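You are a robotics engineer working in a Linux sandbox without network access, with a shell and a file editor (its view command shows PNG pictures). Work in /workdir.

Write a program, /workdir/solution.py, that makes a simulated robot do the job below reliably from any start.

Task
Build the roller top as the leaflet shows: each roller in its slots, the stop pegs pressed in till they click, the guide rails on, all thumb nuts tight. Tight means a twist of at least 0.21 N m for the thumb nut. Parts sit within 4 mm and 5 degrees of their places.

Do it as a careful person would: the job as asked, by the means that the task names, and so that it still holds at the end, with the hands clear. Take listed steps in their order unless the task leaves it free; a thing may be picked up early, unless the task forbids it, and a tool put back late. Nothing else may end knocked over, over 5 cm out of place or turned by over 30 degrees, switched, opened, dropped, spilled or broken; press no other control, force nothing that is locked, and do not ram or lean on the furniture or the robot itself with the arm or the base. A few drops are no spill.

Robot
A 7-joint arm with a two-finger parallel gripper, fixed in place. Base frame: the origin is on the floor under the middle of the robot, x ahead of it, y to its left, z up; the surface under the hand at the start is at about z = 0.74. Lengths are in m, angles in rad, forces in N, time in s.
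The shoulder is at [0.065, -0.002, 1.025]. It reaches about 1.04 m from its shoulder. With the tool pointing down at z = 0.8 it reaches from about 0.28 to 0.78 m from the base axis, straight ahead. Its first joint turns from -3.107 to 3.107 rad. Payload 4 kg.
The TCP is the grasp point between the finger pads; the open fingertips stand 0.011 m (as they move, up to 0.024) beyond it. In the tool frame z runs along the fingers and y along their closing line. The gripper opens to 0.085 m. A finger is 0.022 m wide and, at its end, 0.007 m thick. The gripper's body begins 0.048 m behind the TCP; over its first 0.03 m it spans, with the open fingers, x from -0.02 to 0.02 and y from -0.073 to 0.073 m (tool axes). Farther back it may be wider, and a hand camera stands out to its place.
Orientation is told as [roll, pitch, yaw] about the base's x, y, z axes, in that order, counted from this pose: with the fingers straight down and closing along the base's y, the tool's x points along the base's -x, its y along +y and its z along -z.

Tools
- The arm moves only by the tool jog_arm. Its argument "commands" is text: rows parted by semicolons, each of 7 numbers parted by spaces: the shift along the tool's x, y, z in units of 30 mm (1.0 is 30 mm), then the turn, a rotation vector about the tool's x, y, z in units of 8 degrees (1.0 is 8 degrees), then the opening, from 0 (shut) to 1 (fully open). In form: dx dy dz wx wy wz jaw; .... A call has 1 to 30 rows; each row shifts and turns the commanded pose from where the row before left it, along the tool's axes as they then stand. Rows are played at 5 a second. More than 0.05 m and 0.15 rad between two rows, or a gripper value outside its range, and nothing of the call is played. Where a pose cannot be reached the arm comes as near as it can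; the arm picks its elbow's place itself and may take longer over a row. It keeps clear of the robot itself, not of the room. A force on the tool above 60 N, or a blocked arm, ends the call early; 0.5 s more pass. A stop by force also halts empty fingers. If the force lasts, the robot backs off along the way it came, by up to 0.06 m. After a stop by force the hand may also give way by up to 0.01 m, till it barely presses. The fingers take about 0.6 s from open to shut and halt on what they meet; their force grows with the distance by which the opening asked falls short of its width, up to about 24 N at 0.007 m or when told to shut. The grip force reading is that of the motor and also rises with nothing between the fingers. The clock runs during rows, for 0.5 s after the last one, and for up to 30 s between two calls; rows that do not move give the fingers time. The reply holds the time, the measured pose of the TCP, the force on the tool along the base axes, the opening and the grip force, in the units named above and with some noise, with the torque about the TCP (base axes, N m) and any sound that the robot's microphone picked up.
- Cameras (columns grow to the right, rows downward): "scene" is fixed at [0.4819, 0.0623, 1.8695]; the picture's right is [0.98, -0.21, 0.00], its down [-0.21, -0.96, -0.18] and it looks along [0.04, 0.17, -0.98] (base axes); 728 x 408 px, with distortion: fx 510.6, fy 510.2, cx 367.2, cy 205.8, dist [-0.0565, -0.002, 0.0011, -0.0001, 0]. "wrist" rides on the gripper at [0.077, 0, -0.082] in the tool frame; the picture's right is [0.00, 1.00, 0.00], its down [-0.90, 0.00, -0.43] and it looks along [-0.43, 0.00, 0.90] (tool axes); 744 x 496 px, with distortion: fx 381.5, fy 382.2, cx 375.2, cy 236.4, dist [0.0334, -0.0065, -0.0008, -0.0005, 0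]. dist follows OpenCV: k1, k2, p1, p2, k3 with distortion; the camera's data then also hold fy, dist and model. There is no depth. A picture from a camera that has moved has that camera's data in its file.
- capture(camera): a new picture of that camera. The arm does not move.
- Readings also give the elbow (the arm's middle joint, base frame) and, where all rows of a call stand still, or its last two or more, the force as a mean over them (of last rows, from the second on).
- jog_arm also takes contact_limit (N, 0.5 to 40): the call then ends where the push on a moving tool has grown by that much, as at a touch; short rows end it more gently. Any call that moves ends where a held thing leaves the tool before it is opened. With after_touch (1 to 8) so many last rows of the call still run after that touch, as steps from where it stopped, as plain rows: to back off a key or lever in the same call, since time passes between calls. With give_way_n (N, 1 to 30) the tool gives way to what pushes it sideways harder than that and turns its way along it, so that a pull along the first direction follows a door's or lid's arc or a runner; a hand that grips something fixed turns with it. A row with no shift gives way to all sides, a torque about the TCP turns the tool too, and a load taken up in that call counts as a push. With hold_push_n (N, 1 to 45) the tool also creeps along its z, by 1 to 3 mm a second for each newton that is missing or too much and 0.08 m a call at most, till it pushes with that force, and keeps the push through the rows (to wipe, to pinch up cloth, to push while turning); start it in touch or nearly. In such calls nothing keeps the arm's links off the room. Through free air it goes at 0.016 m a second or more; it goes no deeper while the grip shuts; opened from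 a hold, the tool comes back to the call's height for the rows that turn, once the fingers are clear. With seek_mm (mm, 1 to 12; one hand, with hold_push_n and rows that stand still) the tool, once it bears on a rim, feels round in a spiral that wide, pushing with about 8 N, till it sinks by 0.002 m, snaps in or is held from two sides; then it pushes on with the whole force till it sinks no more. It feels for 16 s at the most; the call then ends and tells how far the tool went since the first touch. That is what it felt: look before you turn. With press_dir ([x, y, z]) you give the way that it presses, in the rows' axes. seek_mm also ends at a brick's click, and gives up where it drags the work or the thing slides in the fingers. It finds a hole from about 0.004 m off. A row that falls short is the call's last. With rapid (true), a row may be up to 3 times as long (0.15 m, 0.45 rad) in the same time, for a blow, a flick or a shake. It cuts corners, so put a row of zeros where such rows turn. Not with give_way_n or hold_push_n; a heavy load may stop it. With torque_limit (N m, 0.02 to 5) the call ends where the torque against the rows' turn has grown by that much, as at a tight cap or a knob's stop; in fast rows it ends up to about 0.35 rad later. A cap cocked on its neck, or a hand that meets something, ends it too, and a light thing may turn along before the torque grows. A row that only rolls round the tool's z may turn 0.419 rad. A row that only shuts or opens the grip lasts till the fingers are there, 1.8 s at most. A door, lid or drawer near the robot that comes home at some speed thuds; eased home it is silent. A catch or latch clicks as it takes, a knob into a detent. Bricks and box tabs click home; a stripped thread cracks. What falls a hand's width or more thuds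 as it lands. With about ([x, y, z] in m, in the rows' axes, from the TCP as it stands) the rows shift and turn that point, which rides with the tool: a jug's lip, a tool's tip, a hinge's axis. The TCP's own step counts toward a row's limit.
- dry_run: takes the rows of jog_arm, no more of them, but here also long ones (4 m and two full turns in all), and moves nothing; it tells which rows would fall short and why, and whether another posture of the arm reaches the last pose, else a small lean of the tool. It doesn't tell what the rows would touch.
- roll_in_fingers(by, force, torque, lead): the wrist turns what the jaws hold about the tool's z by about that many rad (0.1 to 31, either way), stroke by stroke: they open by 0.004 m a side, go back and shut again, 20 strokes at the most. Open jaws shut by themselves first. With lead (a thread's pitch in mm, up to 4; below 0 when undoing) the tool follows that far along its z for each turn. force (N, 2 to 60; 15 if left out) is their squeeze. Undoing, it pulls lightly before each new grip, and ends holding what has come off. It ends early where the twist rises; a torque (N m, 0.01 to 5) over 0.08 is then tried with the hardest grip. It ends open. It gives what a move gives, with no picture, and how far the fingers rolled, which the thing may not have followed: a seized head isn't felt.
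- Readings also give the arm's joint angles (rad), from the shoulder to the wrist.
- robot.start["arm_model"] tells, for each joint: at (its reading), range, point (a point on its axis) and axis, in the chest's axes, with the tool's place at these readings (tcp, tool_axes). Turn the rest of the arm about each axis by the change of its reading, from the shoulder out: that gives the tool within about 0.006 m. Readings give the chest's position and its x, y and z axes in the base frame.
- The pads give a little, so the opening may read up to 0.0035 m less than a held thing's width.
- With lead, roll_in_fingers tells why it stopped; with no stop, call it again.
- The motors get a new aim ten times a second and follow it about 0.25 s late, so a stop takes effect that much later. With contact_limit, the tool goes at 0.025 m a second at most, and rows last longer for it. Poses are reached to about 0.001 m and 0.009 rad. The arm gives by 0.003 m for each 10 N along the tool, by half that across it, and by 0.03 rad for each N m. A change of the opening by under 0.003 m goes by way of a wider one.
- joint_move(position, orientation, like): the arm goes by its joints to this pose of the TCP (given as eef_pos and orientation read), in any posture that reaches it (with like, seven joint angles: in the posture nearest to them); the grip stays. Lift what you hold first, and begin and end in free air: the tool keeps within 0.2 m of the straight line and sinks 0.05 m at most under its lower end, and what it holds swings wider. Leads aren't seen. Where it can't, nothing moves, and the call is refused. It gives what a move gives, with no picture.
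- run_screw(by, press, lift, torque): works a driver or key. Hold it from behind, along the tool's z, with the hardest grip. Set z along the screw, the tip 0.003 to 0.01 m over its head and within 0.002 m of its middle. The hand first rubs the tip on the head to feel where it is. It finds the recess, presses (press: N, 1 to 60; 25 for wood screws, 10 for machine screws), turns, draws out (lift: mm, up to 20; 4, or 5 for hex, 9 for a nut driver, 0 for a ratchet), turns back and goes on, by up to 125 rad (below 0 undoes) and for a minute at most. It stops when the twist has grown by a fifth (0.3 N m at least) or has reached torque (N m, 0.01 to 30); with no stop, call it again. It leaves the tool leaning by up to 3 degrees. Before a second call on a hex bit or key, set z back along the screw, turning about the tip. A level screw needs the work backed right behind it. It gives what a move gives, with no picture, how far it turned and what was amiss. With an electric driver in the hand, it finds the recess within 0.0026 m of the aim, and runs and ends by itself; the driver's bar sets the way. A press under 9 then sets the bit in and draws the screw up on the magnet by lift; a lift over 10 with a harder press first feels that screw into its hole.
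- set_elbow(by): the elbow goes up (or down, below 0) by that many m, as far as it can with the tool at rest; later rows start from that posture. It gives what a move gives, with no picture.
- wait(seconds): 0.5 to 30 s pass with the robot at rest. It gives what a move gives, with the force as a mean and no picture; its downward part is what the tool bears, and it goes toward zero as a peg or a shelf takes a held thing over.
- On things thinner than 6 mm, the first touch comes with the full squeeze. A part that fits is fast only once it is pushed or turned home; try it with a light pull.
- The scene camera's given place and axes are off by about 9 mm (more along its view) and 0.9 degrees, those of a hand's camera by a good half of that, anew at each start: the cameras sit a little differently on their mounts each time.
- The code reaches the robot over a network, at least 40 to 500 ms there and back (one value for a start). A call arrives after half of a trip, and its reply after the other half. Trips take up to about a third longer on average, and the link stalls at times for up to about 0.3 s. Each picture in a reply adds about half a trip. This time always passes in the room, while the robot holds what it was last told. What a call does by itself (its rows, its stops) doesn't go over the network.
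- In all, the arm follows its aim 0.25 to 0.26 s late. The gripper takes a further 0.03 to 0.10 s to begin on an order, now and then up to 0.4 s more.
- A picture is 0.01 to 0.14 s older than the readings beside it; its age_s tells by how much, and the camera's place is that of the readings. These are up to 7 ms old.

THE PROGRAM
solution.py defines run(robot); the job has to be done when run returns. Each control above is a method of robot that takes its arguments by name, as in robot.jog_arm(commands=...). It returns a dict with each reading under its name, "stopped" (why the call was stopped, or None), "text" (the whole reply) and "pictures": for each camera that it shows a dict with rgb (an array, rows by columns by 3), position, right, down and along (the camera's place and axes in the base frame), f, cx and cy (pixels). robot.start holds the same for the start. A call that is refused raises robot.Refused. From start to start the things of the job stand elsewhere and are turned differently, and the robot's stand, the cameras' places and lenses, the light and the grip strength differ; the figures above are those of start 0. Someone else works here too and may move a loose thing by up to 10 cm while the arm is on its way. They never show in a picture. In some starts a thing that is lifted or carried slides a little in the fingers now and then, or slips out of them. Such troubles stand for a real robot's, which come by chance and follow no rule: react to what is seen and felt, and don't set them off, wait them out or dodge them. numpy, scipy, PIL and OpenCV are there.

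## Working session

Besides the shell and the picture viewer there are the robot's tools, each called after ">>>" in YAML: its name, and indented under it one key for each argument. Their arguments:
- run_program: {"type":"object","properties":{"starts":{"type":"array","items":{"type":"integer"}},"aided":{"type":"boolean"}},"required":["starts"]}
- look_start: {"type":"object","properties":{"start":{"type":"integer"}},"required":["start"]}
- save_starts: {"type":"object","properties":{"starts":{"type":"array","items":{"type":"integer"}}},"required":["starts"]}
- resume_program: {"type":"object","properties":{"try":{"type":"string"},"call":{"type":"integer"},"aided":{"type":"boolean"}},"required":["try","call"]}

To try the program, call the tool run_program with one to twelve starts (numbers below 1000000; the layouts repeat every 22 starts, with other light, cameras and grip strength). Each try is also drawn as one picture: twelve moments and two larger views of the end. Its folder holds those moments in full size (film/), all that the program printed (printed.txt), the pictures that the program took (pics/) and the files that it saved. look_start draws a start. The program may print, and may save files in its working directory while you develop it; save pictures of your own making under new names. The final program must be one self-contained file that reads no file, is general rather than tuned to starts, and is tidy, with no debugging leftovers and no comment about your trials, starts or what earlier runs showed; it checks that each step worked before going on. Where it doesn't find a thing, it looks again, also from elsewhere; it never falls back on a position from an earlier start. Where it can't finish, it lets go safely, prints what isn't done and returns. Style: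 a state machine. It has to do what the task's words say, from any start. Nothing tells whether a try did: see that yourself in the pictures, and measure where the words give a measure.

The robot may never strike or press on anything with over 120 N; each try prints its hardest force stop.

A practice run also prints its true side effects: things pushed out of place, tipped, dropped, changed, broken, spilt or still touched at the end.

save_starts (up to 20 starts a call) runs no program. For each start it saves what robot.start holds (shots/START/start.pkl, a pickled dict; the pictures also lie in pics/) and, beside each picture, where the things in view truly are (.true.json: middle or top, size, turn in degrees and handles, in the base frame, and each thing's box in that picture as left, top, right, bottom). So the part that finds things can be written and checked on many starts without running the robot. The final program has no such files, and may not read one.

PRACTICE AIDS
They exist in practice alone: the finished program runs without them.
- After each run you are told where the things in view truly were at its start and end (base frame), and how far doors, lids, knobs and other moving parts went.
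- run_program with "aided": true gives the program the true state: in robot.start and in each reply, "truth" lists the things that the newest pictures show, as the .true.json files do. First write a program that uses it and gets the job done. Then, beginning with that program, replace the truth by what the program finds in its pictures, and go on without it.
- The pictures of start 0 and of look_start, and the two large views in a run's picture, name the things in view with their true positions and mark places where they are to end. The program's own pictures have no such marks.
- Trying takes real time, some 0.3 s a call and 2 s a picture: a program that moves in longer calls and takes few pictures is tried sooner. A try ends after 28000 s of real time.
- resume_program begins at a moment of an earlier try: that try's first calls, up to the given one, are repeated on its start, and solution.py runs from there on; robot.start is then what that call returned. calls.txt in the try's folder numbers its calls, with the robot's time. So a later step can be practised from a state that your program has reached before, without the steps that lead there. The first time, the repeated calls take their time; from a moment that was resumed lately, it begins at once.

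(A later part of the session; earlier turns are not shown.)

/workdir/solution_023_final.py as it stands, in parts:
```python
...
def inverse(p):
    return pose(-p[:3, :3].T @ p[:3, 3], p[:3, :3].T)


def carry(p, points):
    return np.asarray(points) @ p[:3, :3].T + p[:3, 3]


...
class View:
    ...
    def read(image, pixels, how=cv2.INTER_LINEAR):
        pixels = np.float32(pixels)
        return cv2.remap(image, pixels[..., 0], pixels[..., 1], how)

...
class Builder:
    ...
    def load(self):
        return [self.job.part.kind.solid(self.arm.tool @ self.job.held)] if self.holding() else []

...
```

```bash
cd /workdir; cat dev/p5_job.py
```

```text
# ------------------------------------------------------------------------- the state machine

CLEAR_Z = TABLE_Z + 0.20
MOST_TROUBLES, MOST_MISSES = 14, 4      # in a row; with one part in the hand
PEG_PUSH, LIFT_PULL = 30, 8
TIGHT = 0.27                    # N m, with a margin over the 0.21 that is asked
STROKE, STROKES = 2.2, 13
STUD_TURNS = 37                 # rad from a nut's first thread to the rail

# Overviews: azimuth from the frame, radius looked at, pitch of the tool, opening.
OVERVIEWS = ((0.7, 0.57, 0.38, 0.085), (0, 0.70, 0.6, 0.085), (0, 0.55, 0.35, 0.085), (-0.7, 0.57, 0.38, 0.085))
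FURTHER_OVERVIEWS = ((-1.1, 0.42, 0.1, 0), (-0.35, 0.72, 0.65, 0), (-0.3, 0.38, 0.05, 0), (0.3, 0.38, 0.05, 0),
                     (0.35, 0.72, 0.65, 0), (1.1, 0.42, 0.1, 0), (1.0, 0.72, 0.65, 0), (-1.0, 0.72, 0.65, 0))
# Close views for the calibration: x on the frame, heading from its azimuth, pitch of the tool.
CLOSE_VIEWS = ((0.1, -1.2, 0.2), (-0.1, 0, 0), (0.1, 1.2, 0.2), (-0.1, 1.2, 0.5))
# Where to aim after a miss, along and across the seat.
RETRIES = 0.0015 * np.array([(0, 0), (0, 0), (1, 1), (-1, -1)])


class State(enum.Enum):
    FIND_FRAME = enum.auto()
    CALIBRATE = enum.auto()
    SURVEY = enum.auto()
    CHOOSE = enum.auto()
    PICK = enum.auto()
    ALIGN = enum.auto()
    PLACE = enum.auto()
    PRESS = enum.auto()
    SCREW = enum.auto()
    TIGHTEN = enum.auto()
    INSPECT = enum.auto()
    RECOVER = enum.auto()
    SEARCH = enum.auto()
    SET_DOWN = enum.auto()
    FINISH = enum.auto()


def work_azimuth(picture):
    """The direction in which the scene camera sees the yellow rails."""
    view = View(picture, table_tint(picture))
    yellow, grid = from_above([view], "yellow", around(0, 0, TABLE_Z + RAIL_R), 0.8, 0.004)
    points = grid[(yellow > 0) & (np.linalg.norm(grid[..., :2] - SHOULDER[:2], axis=-1) < 0.8)]
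    return azimuth_of(np.median(points, axis=0)) if len(points) > 40 else None


class Builder:
    """Each state is a method that does one step, checks it and returns the next state."""

    def __init__(self, robot):
        self.robot, self.arm = robot, Arm(robot)
        self.mount = inverse(self.arm.tool) @ camera_pose(robot.start["pictures"]["wrist"])
        self.calibrated, self.troubles, self.most_done = False, 0, 0
        self.tint = self.frame = self.job = None
        self.wood = self.things = None          # maps of what else lies on the table
        self.lead = None                        # where a part may have got to
        self.seats, self.parts, self.leaflet = make_seats(), [], []
        self.doubted, self.shunned = [], []     # places that held no part; grasps that failed

    def run(self):
        state = State.FIND_FRAME
        try:
            while state is not State.FINISH:
                state = self.step(state)
        finally:
            self.finish()

    def step(self, state):
        log('==', state.name, self.job and (self.job.part.kind.name, self.job.seat.name))  #D
        try:
            return getattr(self, state.name.lower())()
        except (Trouble, self.robot.Refused) as trouble:
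            print(f"{state.name}: {trouble}")
            log('TROUBLE', trouble)  #D
            self.troubles += 1
            return State.RECOVER if self.troubles <= MOST_TROUBLES + 3 else State.FINISH

    # What is known

    def target(self, seat):
        return self.frame @ seat.local

    def fixtures(self, but=None):
        """The frame, what is built into it and the leaflet, as solids."""
        parts = [seat.kind.solid(self.target(seat)) for seat in self.seats if seat.filled and seat is not but]
        return frame_solids(self.frame) + parts + self.leaflet

    def accounted_for(self, kind):
        """The parts of a kind that are known to be in their seats or waiting, as solids."""
        return [kind.solid(self.target(seat)) for seat in self.seats if seat.filled and seat.kind is kind] + \
            [part.solid for part in self.parts if part.kind is kind]

    def built(self):
        return [(seat.kind, seat.local) for seat in self.seats if seat.fast]

    def load(self):
        return [self.job.part.kind.solid(self.arm.tool @ self.job.held)] if self.holding() else []

    def open_seats(self):
        """The seats of the leaflet's next step that still want their part."""
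        waiting = [seat for seat in self.seats if not seat.fast]
        kind = min((seat.kind for seat in waiting), key=BUILD_ORDER.index, default=None)
        return [seat for seat in waiting if seat.kind is kind]

    def holding(self):
        return self.job is not None and self.arm.jaw == 0 and abs(self.arm.opening - self.job.part.kind.width) < 0.005

    def carry_height(self):
        return CARRY_Z + self.job.part.kind.half[2] + self.job.goal[2, 3] - self.target(self.job.seat)[2, 3]

    # Looking

    def look(self):
        reply = self.robot.capture(camera="wrist")
        picture = reply["pictures"]["wrist"]
        view = View(picture, table_tint(picture) if self.tint is None else self.tint,
                    self.arm.tool, self.mount, self.arm.opening, 4 if self.calibrated else 20)
        keep(view, reply, self)  #D
        return view

    def overview(self, azimuth, radius, pitch, opening):
        self.arm.travel(viewpoint(around(azimuth, radius, TABLE_Z), 0.48, azimuth, pitch), CLEAR_Z, opening)
        return self.look()

    def look_round(self, point, distance):
        """Three close views of a point, from different sides."""
        views, pitch = [], 0.1 if distance > 0.25 else -0.1
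        sides = (-1.4, 0, 1.4) if polar(self.arm.tool)[3] < 0 else (1.4, 0, -1.4)
        for heading in sides:
            goal = viewpoint(point, distance, azimuth_of(point) + heading,
                             0.65 if heading == 0 and radius_of(point) > 0.68 else pitch)
            self.arm.travel(self.arm.cleared(goal), CARRY_Z + 0.05, FULL_OPENING)
            views.append(self.look())
        return views

    def follow_frame(self, views):
        """Measures the frame anew near where it was. Tells whether it is still there."""
        frame = track_frame(views, self.frame, self.load(), self.built())
        self.frame = self.frame if frame is None else frame
        return frame is not None

    def frame_lost(self):
        print("The roller frame is not where it was.")
        self.troubles += 1
        return State.FIND_FRAME if self.troubles <= MOST_TROUBLES else State.RECOVER

    def follow_part(self, first):
        """Measures the part that is to be picked anew, near where it was, and moves the grasp along."""
        view, part = self.look(), self.job.part
        play = (0.012, 0.008, 0.004 * (part.kind is not RAIL), 0, 0, 0.06) if part.kind.long else \
            (0.008, 0.008, 0.001, 0, 0, 0.15 * (part.quarters == 1))
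        result = fit([view], part.kind, part.place, play, axes=part.level[:3, :3])
        if part.kind is RAIL and first and not part.quarters:
            slid = slide_to_holes([view], result.place)
            result = Fit(part.place) if slid is None else fit([view], RAIL, slid, (0.004, 0.002, 0, 0, 0, 0.01))
        log('part', result.support, result.found, between(part.place, result.place) * 1e3, near(part.kind, result.place))  #D
        if result.support < 0.35 or result.found < 20:
            raise Trouble(f"the {part.kind.name} is not where it was")
        self.job.grasp = result.place @ inverse(part.place) @ self.job.grasp
        part.place = result.place

    def follow_held(self, view):
        """Measures how the part sits in the hand, in case it has slid."""
        job, kind, axes = self.job, self.job.part.kind, view.tool[:3, :3]
        narrow = (0.003, 0.001, 0.001, 0.01, 0.02, 0.015)
        wide = (0.008, 0.002, 0.006, 0.02, 0.05, 0.03) if kind is NUT else (0.015, 0.002, 0.010, 0.02, 0.2, 0.03)
        guess = view.tool @ job.held
        holed = slide_to_holes([view], guess, 0.03) if kind is RAIL else None
        kept = fit([view], kind, guess, narrow, axes=axes, search=False)
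        slid = fit([view], kind, guess if holed is None else holed, wide, axes=axes)
        best = slid if slid.found > 1.1 * kept.found + 4 else kept
        for f in (kept, slid):  #D
            log('held', f is best, f.support, f.found, between(job.held, inverse(view.tool) @ f.place) * 1e3, near(kind, f.place))  #D
        if best.found < 15:
            raise Trouble(f"the {kind.name} is not seen in the hand")
        job.held = inverse(view.tool) @ best.place

    # The states

    def find_frame(self):
        if self.frame is not None:
            guess = azimuth_of(self.frame[:3, 3])
        else:
            guess = work_azimuth(self.robot.start["pictures"]["scene"]) or azimuth_of(self.arm.tool[:3, 3])
        for offset in (0, 0.35, -0.35, -0.8, 0.8, 1.3, -1.3):
            view = self.overview(guess + offset, 0.57, 0.38, self.arm.jaw if self.holding() else FULL_OPENING)
            frame = find_frame([view], around(guess + offset, 0.57, TABLE_Z), 0.45, self.load(), self.built())
            if frame is not None:
                self.frame = frame
                if self.calibrated:
                    return State.ALIGN if self.holding() else State.SURVEY
                self.tint = plate_tint(view, frame)
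                return State.CALIBRATE
        raise Trouble("the roller frame is not to be seen")

    def calibrate(self):
        views, places = [], []
        azimuth = azimuth_of(self.frame[:3, 3])
        for x, heading, pitch in CLOSE_VIEWS:
            goal = viewpoint(carry(self.frame, (x, 0, 0.02)), 0.19, azimuth + heading, pitch)
            self.arm.travel(goal, TABLE_Z + 0.13, FULL_OPENING)
            view = self.look()
            first = places[-1] if places else self.frame
            guesses = [first, self.frame] + [shifted(first, by) for by in corners(-np.full(3, 0.01), np.full(3, 0.01))]
            for guess in guesses:
                result = fit([view], FRAME, guess, (0.014, 0.014, 0.01, 0.015, 0.015, 0.03))
                log('cal', result.support, result.found)  #D
                if result.support > 0.62:
                    views.append(view)
                    places.append(result.place)
                    break
        if len(views) < 3:
            raise Trouble("the roller frame is not where it was")
        mount, frame = calibrate(views, places, self.mount)
        check = fit(views, FRAME, frame, np.zeros(6), search=False)
        log('calibrated', check.support, between(self.mount, mount) * 1e3, frame[:3, 3], yaw_of(frame))  #D
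        if check.support < 0.6:
            raise Trouble("the pictures of the roller frame do not agree")
        self.mount, self.frame, self.calibrated = mount, on_table(frame), True
        return State.SURVEY

    def survey(self):
        azimuth = azimuth_of(self.frame[:3, 3])
        order = OVERVIEWS if azimuth_of(self.arm.tool[:3, 3]) > azimuth else OVERVIEWS[::-1]
        views = [self.overview(azimuth + offset, *rest) for offset, *rest in order]
        if not self.follow_frame(views):
            return self.frame_lost()
        self.leaflet = self.leaflet or find_leaflet(views, self.frame)
        self.arm.keep_off = self.leaflet or behind(self.frame)
        wanted = {kind: sum(seat.kind is kind and not seat.filled for seat in self.seats) for kind in BUILD_ORDER}
        found = {kind: [] for kind in BUILD_ORDER}

        def unsure(kind):
            return sum(part.merit > SURE for part in found[kind]) < wanted[kind]

        for offset, *rest in FURTHER_OVERVIEWS + ((None,),):
            for kind in BUILD_ORDER:
                if unsure(kind):
                    found[kind] = find_parts(views, kind, wanted[kind], self.frame, self.fixtures(), self.doubted)
            log('found', [len(found[kind]) for kind in BUILD_ORDER], list(wanted.values()), len(self.leaflet))  #D
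            if offset is None or not any(map(unsure, BUILD_ORDER)):
                break
            views.append(self.overview(azimuth + offset, *rest))
        self.parts, centre = sum(found.values(), []), self.frame[:3, 3]
        self.wood, self.things = Clutter(views, centre, "wood", 0), Clutter(views, centre, "thing", -0.15, self.parts)
        for kind in {seat.kind for seat in self.open_seats() if len(found[seat.kind]) < wanted[seat.kind]}:
            known = self.accounted_for(kind) + [NUT.solid(place) for place in self.doubted]
            stray = find_stray(views, kind, centre, 0.66, self.frame, self.fixtures(), known)
            if stray is not None:
                self.lead = stray.place
                return State.SEARCH
        return State.CHOOSE

    def search(self):
        """Looks closely for a part that went astray. It may turn out to be in its seat."""
        seats, lead, self.lead = self.open_seats(), self.lead, None
        kind, views = seats[0].kind, []
        for distance, radius in ((0.3, 0.17), (0.26 if kind.long else 0.2, 0.03)):
            views += self.look_round(np.r_[lead[:2, 3], np.clip(lead[2, 3], TABLE_Z + 0.02, TABLE_Z + 0.05)], distance)
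            self.follow_frame(views)
            part = find_stray(views, kind, lead[:3, 3], radius, self.frame, self.fixtures(), self.accounted_for(kind))
            if part is None:
                self.doubted.append(lead)
                raise Trouble(f"no {kind.name} is found there")
            log('stray', part.place[:3, 3], part.quarters, part.place[2, 2], near(kind, part.place))  #D
            if kind.long and apart(part.place, lead) < 0.06:
                break
            lead = part.place
        for seat in seats:
            if not part.quarters and seat.holds(inverse(self.frame) @ part.place):
                self.job, seat.filled, seat.checked = Job(part, seat), True, kind is not NUT or seat.screwed > 0
                if kind is not NUT:
                    return self.seat_done()
                self.arm.travel(self.over_nut(0) @ pose(-0.04 * Z), CARRY_Z + 0.035, NUT.width + 0.014)
                return State.SCREW
        self.parts.append(part)
        return State.CHOOSE

    def job_for(self, part, seats):
        """A job that takes the part to a seat, or else to a rest from which that is easier; or None."""
        fixed, others = self.fixtures(), [other.solid for other in self.parts if other is not part]
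        beside = [solid for solid in fixed + others if solid.distance(part.place[:3, 3]) < 0.25]
        beside += [self.wood] * (part.kind not in ROLLERS)
        job = None if part.quarters else plan(part, seats, self.frame, beside, fixed, self.shunned)
        if job is None and part.stray:
            solids = fixed + others + [self.things, self.wood]
            job = plan(part, rests(part, self.frame, solids), self.frame, beside, solids, self.shunned)
        return job

    def choose(self):
        seats = self.open_seats()
        if not seats:
            return State.FINISH
        kind = seats[0].kind
        parts = [part for part in self.parts if part.kind is kind]
        if len(parts) < len(seats):
            raise Trouble(f"a {kind.name} is missing")
        if kind is RAIL:    # a rail that is built on next to the waiting one would be in the hand's way
            seats = [max(seats, key=lambda seat: sum(apart(self.target(seat), part.place) for part in parts))]
        jobs = []
        for part in sorted(parts, key=lambda part: (not part.stray, -radius_of(part.place[:3, 3]))):
            jobs.append(self.job_for(part, seats))
            if jobs[-1] and part.stray and over_frame(self.frame, part.place, 0.02):
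                jobs = jobs[-1:]
                break
            if jobs[-1] and kind is not RAIL and jobs[-1].cost < 7:
                break
        self.job = min(filter(None, jobs), key=lambda job: job.cost, default=None)
        if self.job is None:
            self.doubted += [part.place for part in parts]
            raise Trouble(f"no {kind.name} is found within reach")
        log('job', kind.name, self.job.seat.name, self.job.cost, polar(self.job.grasp), self.job.opening, polar(self.job.goal), self.job.held[:3, 3])  #D
        return State.PICK

    def pick(self):
        arm, job, kind = self.arm, self.job, self.job.part.kind
        self.parts.remove(job.part)
        to_hole = max(RAIL_GRIP_OFFSET + job.held[0, 3], 0) * (kind is RAIL and not job.part.quarters)
        arm.travel(reachable(job.grasp @ pose((to_hole, 0, -0.08))), CARRY_Z + 0.035, job.opening)
        self.follow_part(first=True)
        arm.move(job.grasp @ pose(-0.032 * Z), step=0.02, rest=2)
        self.follow_part(first=False)
        hover = job.grasp @ pose(-0.032 * Z)
        if np.linalg.norm(between(arm.aim, hover) * (1, 1, 1, 0.1, 0.1, 0.1)) > 0.0005:
            arm.settle(hover)
        if arm.feel(job.grasp[:3, 3] - arm.aim[:3, 3], 6) and (inverse(job.grasp) @ arm.tool)[2, 3] < -0.002:
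            self.shunned.append(job.grasp)
            raise Trouble(f"the fingers met something on their way to the {kind.name}")
        job.held = in_hand(arm.tool, job.part)
        arm.grip(0)
        if not self.holding():
            self.shunned.append(job.grasp)
            raise Trouble(f"the fingers did not close on the {kind.name}")
        job.lifted = True
        arm.burden = carry(job.held, skin(-np.array(kind.half), kind.half, 0.03))
        if not (arm.lift(0.035, LIFT_PULL) and self.holding()):
            raise Trouble(f"the {kind.name} did not come up with the hand")
        return State.ALIGN if job.seat in self.seats else State.SET_DOWN

    def align(self):
        arm, job, kind = self.arm, self.job, self.job.part.kind
        job.aim_at(self.target(job.seat))
        aside = 0 if kind.long else -0.04 * unit(job.goal[:3, 0] * (1, 1, 0))
        if kind is RAIL:
            aside = 0.5 * (self.frame - self.target(job.seat))[:3, 3] * (1, 1, 0)
        height = self.carry_height()
        arm.travel(within_reach(shifted(job.goal, aside + Z * (height - job.goal[2, 3]))), height)
        view = self.look()
        self.follow_held(view)
        if not self.follow_frame([view]):
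            return self.frame_lost()
        job.aim_at(self.target(job.seat))
        return State.PLACE

    def gap(self):
        """How high the held part is over its seat, where the fingers hold it."""
        held = self.job.held
        gripped = X * (-held[:3, 3] @ held[:3, 0]) * self.job.part.kind.long
        return carry(self.arm.tool @ held, gripped)[2] - self.target(self.job.seat)[2, 3]

    def place(self):
        arm, job, kind = self.arm, self.job, self.job.part.kind
        goal = shifted(job.goal, self.target(job.seat)[:3, :2] @ RETRIES[job.misses])
        arm.move(within_reach(shifted(goal, Z * (self.carry_height() - goal[2, 3]))), step=0.02, rest=0)
        if arm.feel(goal[:3, 3] + Z * (kind.entry + 0.013) - arm.aim[:3, 3], 8):
            raise Trouble(f"something is in the way over {job.seat.name}")
        arm.settle(shifted(goal, Z * (kind.entry + 0.004)))
        touched = arm.feel(-Z * (kind.entry + 0.012), 3.5, 0.003)
        log('gap', touched, self.gap() * 1e3)  #D
        if not (touched and self.work_home()):
            raise Trouble(f"the {kind.name} did not go into {job.seat.name}")
        if kind is PEG:
            return State.PRESS
        self.let_go()
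        job.seat.filled, job.seat.screwed = True, 0.0
        return State.SCREW if kind is NUT else self.seat_done()

    def is_home(self, slack=0.0):
        """Tells whether the held part is down in its seat. A nut shows it by not giving way sideways."""
        arm, job, kind = self.arm, self.job, self.job.part.kind
        aside = (inverse(self.target(job.seat)) @ arm.tool @ job.held)[1, 3]
        if not self.holding() or self.gap() > kind.home + slack or abs(aside) > 0.008:
            return False
        if kind is not NUT:
            return True
        start = arm.tool
        arm.move(shifted(start, 0.001 * Z), rest=0)
        arm.feel(0.0045 * start[:3, 1], 5, 0.002)
        on_stud = apart(start, arm.tool) < 0.0022
        log('on stud', on_stud, between(start, arm.tool) * 1e3)  #D
        arm.move(start, rest=0)
        return on_stud

    def work_home(self):
        """Works a part that bears on a rim down: by a nudge, in a spiral, and a rail also by swinging it."""
        arm, kind = self.arm, self.job.part.kind
        for _ in range(3 if kind.long else 1):
            if self.is_home():
                return True
            before = self.gap()
            if kind.long and before < 0.02:
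                arm.feel(-Z * (before + 0.008), 6, 0.002)
                log('pushed', self.gap() * 1e3)  #D
            if not kind.long or (kind is RAIL and self.gap() > 0.008):
                arm.bear_down([arm.aim] * 2, 5, seek_mm=3)
                log('sought', self.gap() * 1e3, arm.stopped, arm.reply.get('the tool went since the first touch'))  #D
            if kind is RAIL and not self.is_home():
                holes = carry(arm.tool @ self.job.held, [STUD_X * X, -STUD_X * X])
                near = min(holes, key=lambda hole: np.linalg.norm(hole - arm.tool[:3, 3]))
                swing = 0.02 * np.sin(np.linspace(0, 2 * np.pi, 13))
                arm.bear_down([turned(arm.aim, angle * Z, near) for angle in swing], 6)
                log('swung', self.gap() * 1e3)  #D
            if self.gap() > before - 0.0015:
                break
        return self.is_home(slack=kind.entry / 6 if kind.long else 0.0)     # it may have slid in the fingers

    def let_go(self):
        kind = self.job.part.kind
        self.arm.grip(kind.width + (0.005 if kind in ROLLERS else 0.014))
        self.arm.burden = self.arm.burden[:0]
        if kind is not NUT:
            self.back_off()

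    def back_off(self):
        self.arm.move(reachable(self.arm.aim @ pose(-0.035 * Z)), step=0.012, rest=0)

    def seat_done(self):
        kind = self.job.seat.kind
        self.job.seat.filled = self.job.seat.fast = True
        self.job = None
        done = sum(seat.fast for seat in self.seats)
        if done > self.most_done:
            self.most_done, self.troubles = done, 0
        return State.CHOOSE if any(seat.kind is kind for seat in self.open_seats()) else State.INSPECT

    def press(self):
        arm = self.arm
        arm.heard = ""
        arm.feel(-Z * (self.gap() + 0.014), PEG_PUSH, 0.001)
        log('pressed', arm.heard, self.gap() * 1e3)  #D
        arm.move(arm.tool)
        if "snap" not in arm.heard:
            raise Trouble("the stop peg did not click")
        self.let_go()
        return self.seat_done()

    def over_nut(self, twist):
        """The hand round the nut, as upright as the arm can reach, and rolled about its own axis."""
        stud = self.target(self.job.seat)[:3, 3]
        for lean in np.arange(0, 0.26, 0.02):
            floor = stud[2] - NUT_HALF + 0.002 + 0.029 * np.sin(lean)
            tool = lowered(stud + 0.004 * Z, tool_axes(azimuth_of(stud), lean), floor)
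            if posture(tool)[0] < REACH:
                break
        return tool @ pose(axes=turn(Z * -twist))

    def regrip(self, twist, jaw):
        """Opens, rolls back to that twist and shuts on the nut again."""
        arm, wide = self.arm, NUT.width + 0.010
        rows = [(arm.aim, wide)] * 2 + arm.rolling(polar(arm.tool)[3] - twist, wide, 0.41)
        arm.run(rows + [(rows[-1][0], wide), (rows[-1][0], jaw)], 0)
        arm.aim = rows[-1][0]
        if abs(arm.opening - NUT.width) > 0.003:
            raise Trouble("the thumb nut is not on its stud")

    def screw(self):
        arm, seat = self.arm, self.job.seat
        arm.settle(self.over_nut(polar(arm.tool)[3]))
        for _ in range(STROKES):
            self.regrip(STROKE, NUT.width - 0.004)
            step = 0.41 if seat.screwed < STUD_TURNS - 6 else 0.2
            free = arm.play(arm.rolling(2 * STROKE, arm.jaw, step), torque_limit=0.1)
            seat.screwed += STROKE - polar(arm.tool)[3]
            log('stroke', seat.screwed, free)  #D
            if not free and seat.screwed > STUD_TURNS - 8:
                return State.TIGHTEN
        raise Trouble("the thumb nut does not run down its stud")

    def tighten(self):
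        """Turns with the full grip till the twist is there, then on till the pads slip on the nut."""
        arm = self.arm
        for _ in range(8):
            self.regrip(0.6, 0)
            if arm.play(arm.rolling(1.2, 0, 0.1), torque_limit=TIGHT):
                continue
            self.regrip(0.6, 0)
            arm.play(arm.rolling(1.2, 0, 0.1), torque_limit=2.5 * TIGHT)
            log('TIGHT', arm.reply['wrist_torque'], arm.reply['grasp_force'], arm.stopped)  #D
            if arm.stopped or arm.reply["wrist_torque"][2] > 0.1:
                arm.grip(NUT.width + 0.010)
                self.back_off()
                return self.seat_done()
        raise Trouble("the thumb nut does not come tight")

    def inspect(self):
        azimuth, views = azimuth_of(self.frame[:3, 3]), []
        for x in sorted((-0.09, 0.09), key=lambda x: apart(self.frame @ pose(x * X), self.arm.tool)):
            goal = viewpoint(carry(self.frame, (x, 0, 0.03)), 0.25, azimuth, 0.3)
            self.arm.travel(goal, CARRY_Z + 0.05, FULL_OPENING)
            views.append(self.look())
        if not self.follow_frame(views):
            return self.frame_lost()
        step = max((seat.kind for seat in self.seats if seat.filled), key=BUILD_ORDER.index)
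        for seat in self.seats:
            if seat.kind is step and not seat.checked and not self.sits(seat, views):
                seat.filled = seat.fast = False
                self.lead = self.target(seat)
                raise Trouble(f"the {step.name} does not sit in {seat.name}")
        return State.CHOOSE

    def sits(self, seat, views):
        """Tells whether the pictures show the seat's part in its place."""
        kind, target = seat.kind, self.target(seat)
        result = fit(views, kind, target, (0.004, 0.003, 0.002, 0, 0.02, 0.03 * kind.long), self.fixtures(but=seat))
        log('seat', seat.name, result.support, result.found, between(target, result.place) * 1e3)  #D
        off = np.linalg.norm((result.place - target)[:3, 3])
        return result.support > 0.52 and result.found >= 20 and off < 0.0045

    def recover(self):
        """Frees the hand. A part that is still held is tried again or put back, any other is looked for."""
        arm, job, given_up = self.arm, self.job, self.troubles > MOST_TROUBLES
        arm.come_to_rest()
        if job is not None:
            last_seen = arm.tool @ job.held if job.lifted else job.part.place
            carried, job.seat.filled = self.holding() and not job.seat.filled, False
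            if carried and arm.lift(np.clip(self.carry_height() - arm.aim[2, 3], 0.005, 0.04), LIFT_PULL):
                job.misses += 1
                if job.seat in self.seats and job.misses < MOST_MISSES and not given_up:
                    return State.ALIGN
                job.goal = job.grasp @ in_hand(job.grasp, job.part) @ inverse(job.held)
                return State.SET_DOWN
            arm.grip(max(arm.opening, job.part.kind.width) + 0.008)
            arm.burden, self.job, self.lead = arm.burden[:0], None, last_seen
        self.back_off()
        if given_up:
            return State.FINISH
        if self.lead is not None:
            return State.SEARCH
        return State.SURVEY if self.calibrated else State.FIND_FRAME

    def set_down(self):
        """Lays the held part on its rest, or back where it came from."""
        arm, job = self.arm, self.job
        arm.travel(shifted(job.goal, 0.03 * Z), CARRY_Z + 0.035)
        if not arm.feel(-0.042 * Z, 3, 0.003):
            raise Trouble(f"the {job.part.kind.name} found no rest")
        log('set down', between(job.goal, arm.tool) * 1e3)  #D
        self.lead, self.troubles = arm.tool @ job.held, self.troubles + 1
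        room = 0.008
        arm.move(shifted(arm.tool, room / 2 * arm.tool[2, 1] * arm.tool[:3, 1]), jaw=arm.opening + room, rest=2)
        arm.burden, self.job = arm.burden[:0], None
        self.back_off()
        return State.SEARCH if self.troubles <= MOST_TROUBLES else State.FINISH

    def finish(self):
        arm = self.arm
        try:
            if self.holding():
                arm.feel(Z * (TABLE_Z - arm.tool[2, 3]), 3)
                arm.grip(arm.opening + 0.008)
            arm.move(within_reach(shifted(arm.aim, Z * max(CLEAR_Z - arm.aim[2, 3], 0))))
        except (Trouble, self.robot.Refused) as trouble:
            print(f"FINISH: {trouble}")
        undone = [f"the {seat.kind.name} for {seat.name}" for seat in self.seats if not seat.fast]
        print("Not done: " + ", ".join(undone) if undone else "The roller top is built.")


def run(robot):
    Builder(robot).run()
```

```bash
cd /workdir; cat dev/p4_plan.py; cat dev/x_inject.py dev/x_all.py; sed -n 370,450p dev/p1_head.py
```

```text
# ---------------------------------------------------------------------------------- planning

RAIL_GRIP_OFFSET = 0.056    # brings a hole of the held rail into the picture
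RAIL_TIPPING = 0.95         # a rail that is let go at this roll comes down on its next face
HEADINGS = np.linspace(0, 2 * np.pi, 24, endpoint=False)


@dataclass(eq=False)
class Seat:
    name: str
    kind: Kind
    local: np.ndarray           # where its part belongs, on the frame
    toll: float = 0.0           # what a plan pays for choosing it
    filled: bool = False
    fast: bool = False
    checked: bool = False
    screwed: float = 0.0        # how far its nut has been turned

    def holds(self, local):
        """Tells whether a part at that pose on the frame is in this seat. A nut may be anywhere on its thread."""
        off = inverse(self.local) @ local
        axis = off[:3, 0] - X * np.sign(off[0, 0]) if self.kind.long else off[:3, 2] - Z
        return np.linalg.norm(off[:2, 3]) < 0.004 and off[2, 3] < (NUT.home if self.kind is NUT else 0.004) and \
            np.linalg.norm(axis) < (0.004 / self.kind.half[0] if self.kind.long else 0.3)


def make_seats():
    seats = [Seat(f"slot {k + 1}", BRAKE if k in BRAKE_SLOTS else PLAIN,
                  pose((x, 0, SLOT_FLOOR + ROLLER_PIN_R), turn(Z * np.pi / 2))) for k, x in enumerate(SLOT_X)]
    for side, s in (("left", 1), ("right", -1)):
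        seats.append(Seat(f"the {side} hole", PEG, pose((HOLE_X, s * HOLE_Y, PEG_SEAT_Z))))
        seats.append(Seat(f"the {side} wall", RAIL, pose((0, s * STUD_Y, WALL_TOP + RAIL_R))))
        seats += [Seat(f"the {end} {side} stud", NUT, pose((x, s * STUD_Y, WALL_TOP + 2 * RAIL_R + NUT_HALF)))
                  for end, x in (("front", STUD_X), ("rear", -STUD_X))]
    return seats


def rests(part, frame, solids):
    """Free places on the table, as seats, where a part lies a quarter turn nearer its proper way up, or as it did."""
    kind, spots = part.kind, []
    yaws = np.pi / 2 + HEADINGS[:12 if kind.long else 1:2]
    for offset, radius, yaw in itertools.product(np.linspace(-1.3, 1.3, 27), (0.42, 0.48, 0.54, 0.6), yaws):
        azimuth = azimuth_of(frame[:3, 3]) + offset
        spot = pose(around(azimuth, radius, TABLE_Z), turn(Z * (azimuth + yaw)))
        footprint = carry(spot, np.linspace(-X, X, 15) * kind.half[0])
        room = min(solid.distance(footprint).min() for solid in solids)
        spots.append((ramp(room, 0.1, 0.03) + 10 * ramp(room, 0.03, 0) + 0.3 * apart(spot, part.place), spot))
    chosen, seats = [], []
    for toll, spot in sorted(spots, key=lambda spot: spot[0]):
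        if len(chosen) == 5 or any(apart(spot, other) < 0.08 for other in chosen):
            continue
        chosen.append(spot)
        for turns, sign in itertools.product(range(1 + (part.quarters > 0)), (-1, 1)):
            axes = turn(sign * (X * RAIL_TIPPING * turns if kind.long else Y * np.pi / 2 * (part.quarters - turns)))
            local = inverse(frame) @ spot @ pose(Z * (np.abs(axes[2]) @ kind.half + 0.003), axes)
            seats.append(Seat("the table", kind, local, toll + 5 * (turns == 0 and part.quarters > 0)))
    return seats


def strain(tool):
    """How awkward it is for the arm to work at this pose and a little above it."""
    stretch, lean, bend, aside = posture(tool)
    tilt = np.arccos(np.clip(-tool[2, 2], -1, 1))
    if tilt > MOST_TILT or stretch < NEAREST:
        return np.inf
    highest, _, most_bend, _ = posture(shifted(tool, 0.035 * Z))
    twist, bend = abs(polar(tool)[3]), bend + 0.8 * aside
    if max(stretch, highest) > REACH or most_bend > MOST_BEND:
        return np.inf
    if twist > MOST_TWIST - 0.8 * aside * (tilt > STEEP) or bend < -0.3:
        return np.inf
    return 0.05 * twist + 0.6 * ramp(twist, 2.1, MOST_TWIST) + ramp(bend, 0.45, 0.0) + 5 * ramp(bend, 0.0, -0.3) + \
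        ramp(lean, 0.35, 0.1) + 0.2 * ramp(highest, REACH - 0.015, REACH) + 2 * ramp(tilt, STEEP, MOST_TILT)


def crowding(tool, opening, solids):
    """How near the hand comes to things and to the table. The fingertips count twice."""
    local = hand_points(round(opening, 3))
    points, tips = carry(tool, local), local[:, 2] > TIP - 0.006
    if points[:, 2].min() < TABLE_Z + 0.0005:
        return np.inf
    gaps = np.array([solid.distance(points) for solid in solids] + [np.ones(len(points))])
    gaps = np.r_[gaps.min(1), gaps[:, tips].min(1), points[local[:, 2] < -0.04, 2].min() - TABLE_Z - 0.005]
    return (ramp(gaps, 0.010, 0.0) ** 2 + 600 * np.maximum(0.001 - gaps, 0)).sum()


def droop(axes, opening):
    """How far the lowest corner of a fingertip hangs under the middle between the tips."""
    return PAD_HALF * abs(axes[2, 0]) + (opening / 2 + 0.0075) * abs(axes[2, 1])


def lowered(point, axes, floor):
    """The pose with the tool's axis through the point and the middle between the fingertips at floor."""
    return pose(point + ((floor - point[2]) / axes[2, 2] - TIP) * axes[:, 2], axes)


def grasps(part):
    """Yields the ways to take hold of a part: (cost, pose of the tool, opening on the way down)."""
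    kind, level, low = part.kind, part.level, part.kind.low
    middle = carry(inverse(level) @ part.place, Z * {PEG: 0.011, NUT: 0.0015}.get(kind, 0))
    sides, offsets, rooms = (0, np.pi), {0: 0}, (0.018, 0.010, 0.006)[:2 + part.stray]
    rolls = (-0.12, 0, 0.12) if kind is RAIL and part.stray else [0]
    lifts, per_pitch = (0, 0.004, 0.008) if part.stray else [0], 3
    if kind in ROLLERS:
        pitches, rolls, per_pitch = (-0.2, 0, 0.15, 0.3, 0.45, 0.6, 0.75), np.linspace(-0.24, 0.24, 7), 1.5
        offsets = {0: 0, -0.018: 0.4, -0.034: 1.2, **({0.025: 1.0} if part.stray else {})}
    elif kind is RAIL and part.quarters:
        pitches, offsets, lifts, low = [0], {0: 0, -0.035: 0.5, 0.035: 0.5, -0.07: 1.5, 0.07: 1.5}, [0], -0.004
    elif kind is RAIL:
        pitches, rooms, lifts = (0, 0.1, 0.2, 0.3), (0.018, 0.010, 0.006), (0, 0.004)
        offsets = {RAIL_GRIP_OFFSET: 0, 0.07: 0.8, 0.03: 0.8, 0: 1.0, **({0.1: 2.5} if part.stray else {})}
    elif part.quarters:
        pitches, per_pitch, sides = np.linspace(-0.75, 1.05, 13), 0, sides if part.quarters == 1 else HEADINGS[::2]
        offsets, lifts = {0: 0, -0.005: 0.3, 0.005: 0.3, -0.01: 0.6, 0.01: 0.6}, (0, 0.003)
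        low = kind.half[0 if part.quarters == 1 else 2] - 0.0015
    else:
        pitches, sides = (-0.2, 0, 0.1, 0.2, 0.3, 0.4, 0.5, 0.6), HEADINGS
    for side, pitch, roll in itertools.product(sides, pitches, rolls):
        axes, ahead = tool_axes(side, pitch, roll), turn(Z * side) @ X
        for along, room, lift in itertools.product(offsets, rooms, lifts):
            opening = kind.width + room
            tool = lowered(middle + along * ahead, axes, lift - low + droop(axes, opening))
            across, _, deep = carry(inverse(tool), middle)
            if kind.long:
                holds = lift + (opening / 2 + 0.0075) * abs(roll) < (0.005 if kind is RAIL else 0.011)
            else:
                holds = abs(across) < PAD_HALF - 0.003 and deep < TIP + (0.001 if part.quarters else 0.003)
            if holds:
                cost = per_pitch * abs(pitch) + 14 * abs(roll) + offsets[along] + 40 * (0.018 - room) + 200 * lift
                yield cost + 2 * ramp(deep, TIP - 0.006, TIP) * (part.quarters > 0), level @ tool, opening


def in_hand(tool, part):
    """The part's pose in the tool frame, once the closing pads have squared it up."""
    held = inverse(tool) @ part.place
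    if part.kind.long:
        x = unit(held[:3, 0] * (1, 0, 1))
        x *= np.sign(x[0])
    else:
        x = np.cross(-Y, unit(held[:3, 2] * (1, 0, 1)))
    return pose(held[:3, 3] * (1, 0, 1), np.c_[x, -Y, np.cross(x, -Y)])


def placings(kind, held, target, solids):
    """The poses of the tool that bring the held part onto the target, as (cost, pose)."""
    found = []
    for angle in (0, np.pi) if kind.long or abs(target[2, 2]) < 0.5 else HEADINGS:
        tool = turned(target, Z * angle, target[:3, 3]) @ inverse(held)
        cost = strain(shifted(tool, Z * max(kind.entry - 0.02, 0)))
        if cost < np.inf:
            found.append((cost + 0.3 * crowding(tool, kind.width + 0.003, solids), tool))
    return found


def nearest_placing(kind, options, tool):
    """The best of the placings, given that the part has to be swung there from the tool's pose."""
    twist = polar(tool)[3]
    weight = 0.5 if kind is RAIL else 0.1
    return min(((cost + weight * abs(polar(goal)[3] - twist), goal) for cost, goal in options),
               key=lambda option: option[0], default=(np.inf, None))


@dataclass
class Job:
    """One part on its way to one seat."""
    part: Part
    seat: Seat
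    grasp: np.ndarray = None    # the tool's pose as it takes the part
    opening: float = 0.0
    held: np.ndarray = None     # the part's pose in the tool frame
    goal: np.ndarray = None     # the tool's pose with the part in the seat
    cost: float = 0.0
    misses: int = 0
    lifted: bool = False

    def aim_at(self, target):
        """Sets the goal so that the part, as it is held, comes onto the target."""
        angle = yaw_of(inverse(target) @ self.goal @ self.held)
        if self.part.kind.long:
            angle = np.pi * round(angle / np.pi)
        self.goal = target @ pose(axes=turn(Z * angle)) @ inverse(self.held)


def plan(part, seats, frame, near_part, near_seat, shunned):
    """The best grasp of a part and seat for it, far seats first, or None if the arm can reach none."""
    ways = sorted(((cost + strain(tool), tool, opening) for cost, tool, opening in grasps(part)), key=lambda w: w[0])
    best, known = None, {}
    for cost, tool, opening in ways:
        bound = best.cost if best else 20.0
        if cost >= bound:
            break
        cost += crowding(tool, opening, near_part)
        cost += 3 * sum(np.linalg.norm(between(tool, other) * (1, 1, 1, 0.05, 0.05, 0.05)) < 0.012 for other in shunned)
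        held = in_hand(tool, part)
        for seat in seats:
            if cost + seat.toll >= bound:
                continue
            key = (seat, (np.round(held * 500) + 0.0).tobytes())
            if key not in known:
                known[key] = placings(part.kind, held, frame @ seat.local, near_seat)
            more, goal = nearest_placing(part.kind, known[key], tool)
            more += seat.toll + FARTHEST - radius_of(carry(frame, seat.local[:3, 3]))
            if cost + more < bound:
                best = Job(part, seat, tool, opening, held, goal, cost + more)
                bound = best.cost
    return best
_align = Builder.align
_cnt = {}
def _drop_align(self):
    arm, job, kind = self.arm, self.job, self.job.part.kind
    if not hasattr(self, '_rng'):
        self._rng = np.random.default_rng(int(abs(self.frame[0, 3]) * 1e6))
        self._when = {k: set(self._rng.permutation(n)[:m] + 1) for k, n, m in _WHICH(self._rng)}
    if not job.part.stray and not job.misses:
        _cnt[kind] = _cnt.get(kind, 0) + 1
    if job.part.stray or job.misses or _cnt[kind] not in self._when.get(kind, ()):
        return _align(self)
    play, frac = arm.play, self._rng.uniform(0.0, 1.0) ** 1.5
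    def broken(rows, **limits):
        arm.play = play
        k = max(int(frac * (len(rows) - 3)), 1)
        play(rows[:k] + [(p, kind.width + 0.006) for p, _ in rows[k:k + 3]])
        play([(arm.aim, 0)] * 2)
        log('DROPPED', kind.name, frac, (arm.tool @ job.held)[:3, 3], carry(inverse(self.frame), (arm.tool @ job.held)[:3, 3]), arm.opening)
        print('injected drop of', kind.name)
        raise Trouble('injected')
    arm.play = broken
    return _align(self)
Builder.align = _drop_align
def _WHICH(rng): return [(BRAKE, 2, 1) if rng.random() < 0.2 else (PLAIN, 5, 1), (PEG, 2, 2), (RAIL, 2, 2), (NUT, 4, 2)]


def rail_edges(eye):
    half = np.array([RAIL_HALF, RAIL_R, RAIL_R])
    edges = [ring(np.array([x, 0, RAIL_R]), RAIL_HOLE_R, 16, inward=-1.0) for x in (-STUD_X, STUD_X)]
    for (i, j, k), a, b in itertools.product(((0, 1, 2), (1, 0, 2), (2, 0, 1)), (-1, 1), (-1, 1)):
        along, u, v = np.eye(3)[[i, j, k]]
        if (a * eye[j] > half[j]) != (b * eye[k] > half[k]):
            middle = a * half[j] * u + b * half[k] * v
            edges.append(line(middle - half[i] * along, middle + half[i] * along,
                              (70, 6, 2)[i], -unit(a * u + b * v)))
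    return np.vstack(edges)


def teeth(gap):
    return zip(np.r_[-FRAME_HALF, SLOT_X + gap], np.r_[SLOT_X - gap, FRAME_HALF])


def frame_solids(place, slotted=False):
    solids = [block(place, (BAR_X, -WALL_IN, 0), (FRAME_HALF, WALL_IN, BAR_TOP)),
              block(place, (-FRAME_HALF, -WALL_IN, 0), (FRAME_HALF, WALL_IN, PLATE_TOP))]
    for s in (-1, 1):
        spans = [(-FRAME_HALF, FRAME_HALF, SLOT_FLOOR if slotted else WALL_TOP)]
        if slotted:
            spans += [(a, b, WALL_TOP - 0.003) for a, b in teeth(SLOT_HALF)]
            spans += [(a, b, WALL_TOP) for a, b in teeth(SLOT_MOUTH)]
        else:
            solids += [Solid(place @ pose((x, s * STUD_Y, STUD_TOP / 2)), (0.003, 0.003, STUD_TOP / 2))
                       for x in (-STUD_X, STUD_X)]
        solids += [block(place, (a, s * WALL_IN, 0), (b, s * WALL_OUT, top)) for a, b, top in spans]
    return solids


def fixed_frame_edges():
    edges = [line((x, -0.06, z), (x, 0.06, z), 16)
             for x, z in ((BAR_X, BAR_TOP), (FRAME_HALF, BAR_TOP), (-FRAME_HALF, PLATE_TOP))]
    for s in (-1, 1):
        edges.append(ring(np.array([HOLE_X, s * HOLE_Y, BAR_TOP]), HOLE_R, 14))
        edges.append(line((-FRAME_HALF, s * WALL_OUT, PLATE_TOP), (FRAME_HALF, s * WALL_OUT, PLATE_TOP), 16))
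        for a, b in teeth(SLOT_MOUTH):
            edges.append(line((a, s * WALL_IN, WALL_TOP), (b, s * WALL_IN, WALL_TOP), 5))
            edges.append(line((a, s * WALL_OUT, WALL_TOP), (b, s * WALL_OUT, WALL_TOP), 3))
            edges += [line((x, s * WALL_IN, WALL_TOP), (x, s * WALL_OUT, WALL_TOP),
                           4 if abs(x) == FRAME_HALF else 2) for x in (a, b)]
        for x, y in itertools.product(SLOT_X, (s * WALL_IN, s * WALL_OUT)):
            edges.append(line((x - SLOT_HALF, y, SLOT_FLOOR), (x + SLOT_HALF, y, SLOT_FLOOR), 1))
            edges += [line((x + d, y, SLOT_FLOOR + 0.001), (x + d, y, WALL_TOP - 0.005), 2)
                      for d in (-SLOT_HALF, SLOT_HALF)]
    return np.vstack(edges)


FRAME_EDGES = fixed_frame_edges()
FRAME_BODY = frame_solids(pose(), slotted=True)


def in_sight(edges, eye, solids):
    hidden = np.zeros(len(edges), bool)
    for solid in solids:
        hidden |= solid.hides(edges[:, :3], eye)
    return edges[~hidden]


def frame_edges(eye):
    studs = [flanks(eye, Z, STUD_R, WALL_TOP + 0.002, STUD_TOP - 0.001, 5, np.array([x, y, 0]))
             for x in (-STUD_X, STUD_X) for y in (-STUD_Y, STUD_Y)]
    return in_sight(np.vstack([FRAME_EDGES] + studs), eye, FRAME_BODY)


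@dataclass(frozen=True)
class Kind:
    name: str
    edges: object
    colour: str
    half: tuple             # of the box around it
    width: float = 0.0      # between the fingers
    rest: float = 0.0       # height of its middle where it waits
    low: float = 0.0        # how far under its middle the fingertips may reach
    entry: float = 0.0      # how far over its seat it first meets the frame
    home: float = 0.0       # how far over its seat it may come to rest when it is set down

    @property
```

```bash
cd /workdir; cp solution_023_final.py solution.py; cp -r dev dev_028 2>/dev/null; cat dev/tl.py; cat dev/ed.py; cat dev/build.py; nproc; python3 - <<'E'
exec(open('/workdir/dev/tl.py').read())
C=pickle.load(open('/workdir/dev/cases.pkl','rb'))
for i,c in enumerate(C):
    if c['kind']=='thumb nut':
        l=carry(inverse(c['frame']),np.array(c['true']['centre']))
        if abs(l[0])<.18 and abs(l[1])<.085: print(i,c['run'],len(c['ns']),l.round(3),c['true'].get('tilt'),len(c['seated']))
E
```

```text
exec(open('/workdir/dev/tv.py').read().split("if __name__")[0])
import re
def pics(run,state,group=False):
    out=[];cur=None
    for l in open(rd(run)+'/log.txt'):
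        m=re.search(r'== (\w+)',l)
        if m:
            cur=m.group(1)
            if cur==state and group: out.append([])
        m=re.search(r'picture (\d+)',l)
        if m and cur==state: (out[-1] if group else out).append(int(m.group(1)))
    return out
def tframe(d):
    f=[t for t in d['truth'] if 'frame' in t['name']][0]; return pose((*f['centre'][:2],.74),turn(Z*np.radians(f['yaw'])))
def runs(pat): return [r.split('/')[-1] for r in sorted(glob.glob('/workdir/runs/'+pat))]
def sub(f,a,b):
    f='/workdir/dev/'+{'1':'p1_head','2':'p2_find','3':'p3_arm','4':'p4_plan','5':'p5_job'}.get(f,f)+'.py'
    s=open(f).read(); assert s.count(a)==1,(f,s.count(a),a); open(f,'w').write(s.replace(a,b))
def cut(f,a,z,b):
    """replace from a up to (not including) z"""
    f='/workdir/dev/'+{'1':'p1_head','2':'p2_find','3':'p3_arm','4':'p4_plan','5':'p5_job'}.get(f,f)+'.py'
    s=open(f).read(); assert s.count(a)==1,(f,s.count(a),a); i=s.index(a); j=s.index(z,i+1) if z else len(s)
    open(f,'w').write(s[:i]+b+s[j:])
import sys,re
src=''.join(open(f'/workdir/dev/{f}.py').read() for f in ('p1_head','p2_find','p3_arm','p4_plan','p5_job'))
if len(sys.argv)>1 and sys.argv[1]=='final':
    src=''.join(l for l in src.splitlines(True) if not l.rstrip().endswith('#D'))
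else:
    src+=open('/workdir/dev/dbg.py').read()
    for f in sys.argv[1:]: src+='\n'+open(f).read()
compile(src,'solution.py','exec')
open('/workdir/solution.py','w').write(src)
print(len(src.splitlines()),'lines')
2
46 019_start163 3 [ 0.01 -0.    0.04] 135 11
50 019_start164 3 [-0.08 -0.04  0.04] 66 11
52 019_start164 3 [-0.08  0.    0.04] 34 11
65 019_start166 3 [-0.04  0.04  0.04] 127 7
67 019_start166 3 [-0.13 -0.06  0.06] 9 7
146 021_start191 3 [-0.13 -0.08  0.06] 0 9
147 021_start191 6 [-0.13 -0.08  0.06] 0 9
194 022_start195 3 [0.16 0.01 0.04] 85 12
195 022_start195 6 [0.16 0.01 0.04] 85 12
211 022_start196 3 [-0.13  0.05  0.04] 32 12
212 022_start196 6 [-0.13  0.05  0.04] 32 12
237 022_start198 3 [-0.17  0.07  0.06] 0 12
238 022_start198 6 [-0.17  0.07  0.06] 0 12
239 022_start198 3 [-0.09  0.02  0.04] 33 14
240 022_start198 6 [-0.09  0.02  0.04] 33 14
268 022_start220 3 [-0.04  0.03  0.04] 4 14
269 022_start220 6 [-0.04  0.03  0.04] 4 14
```

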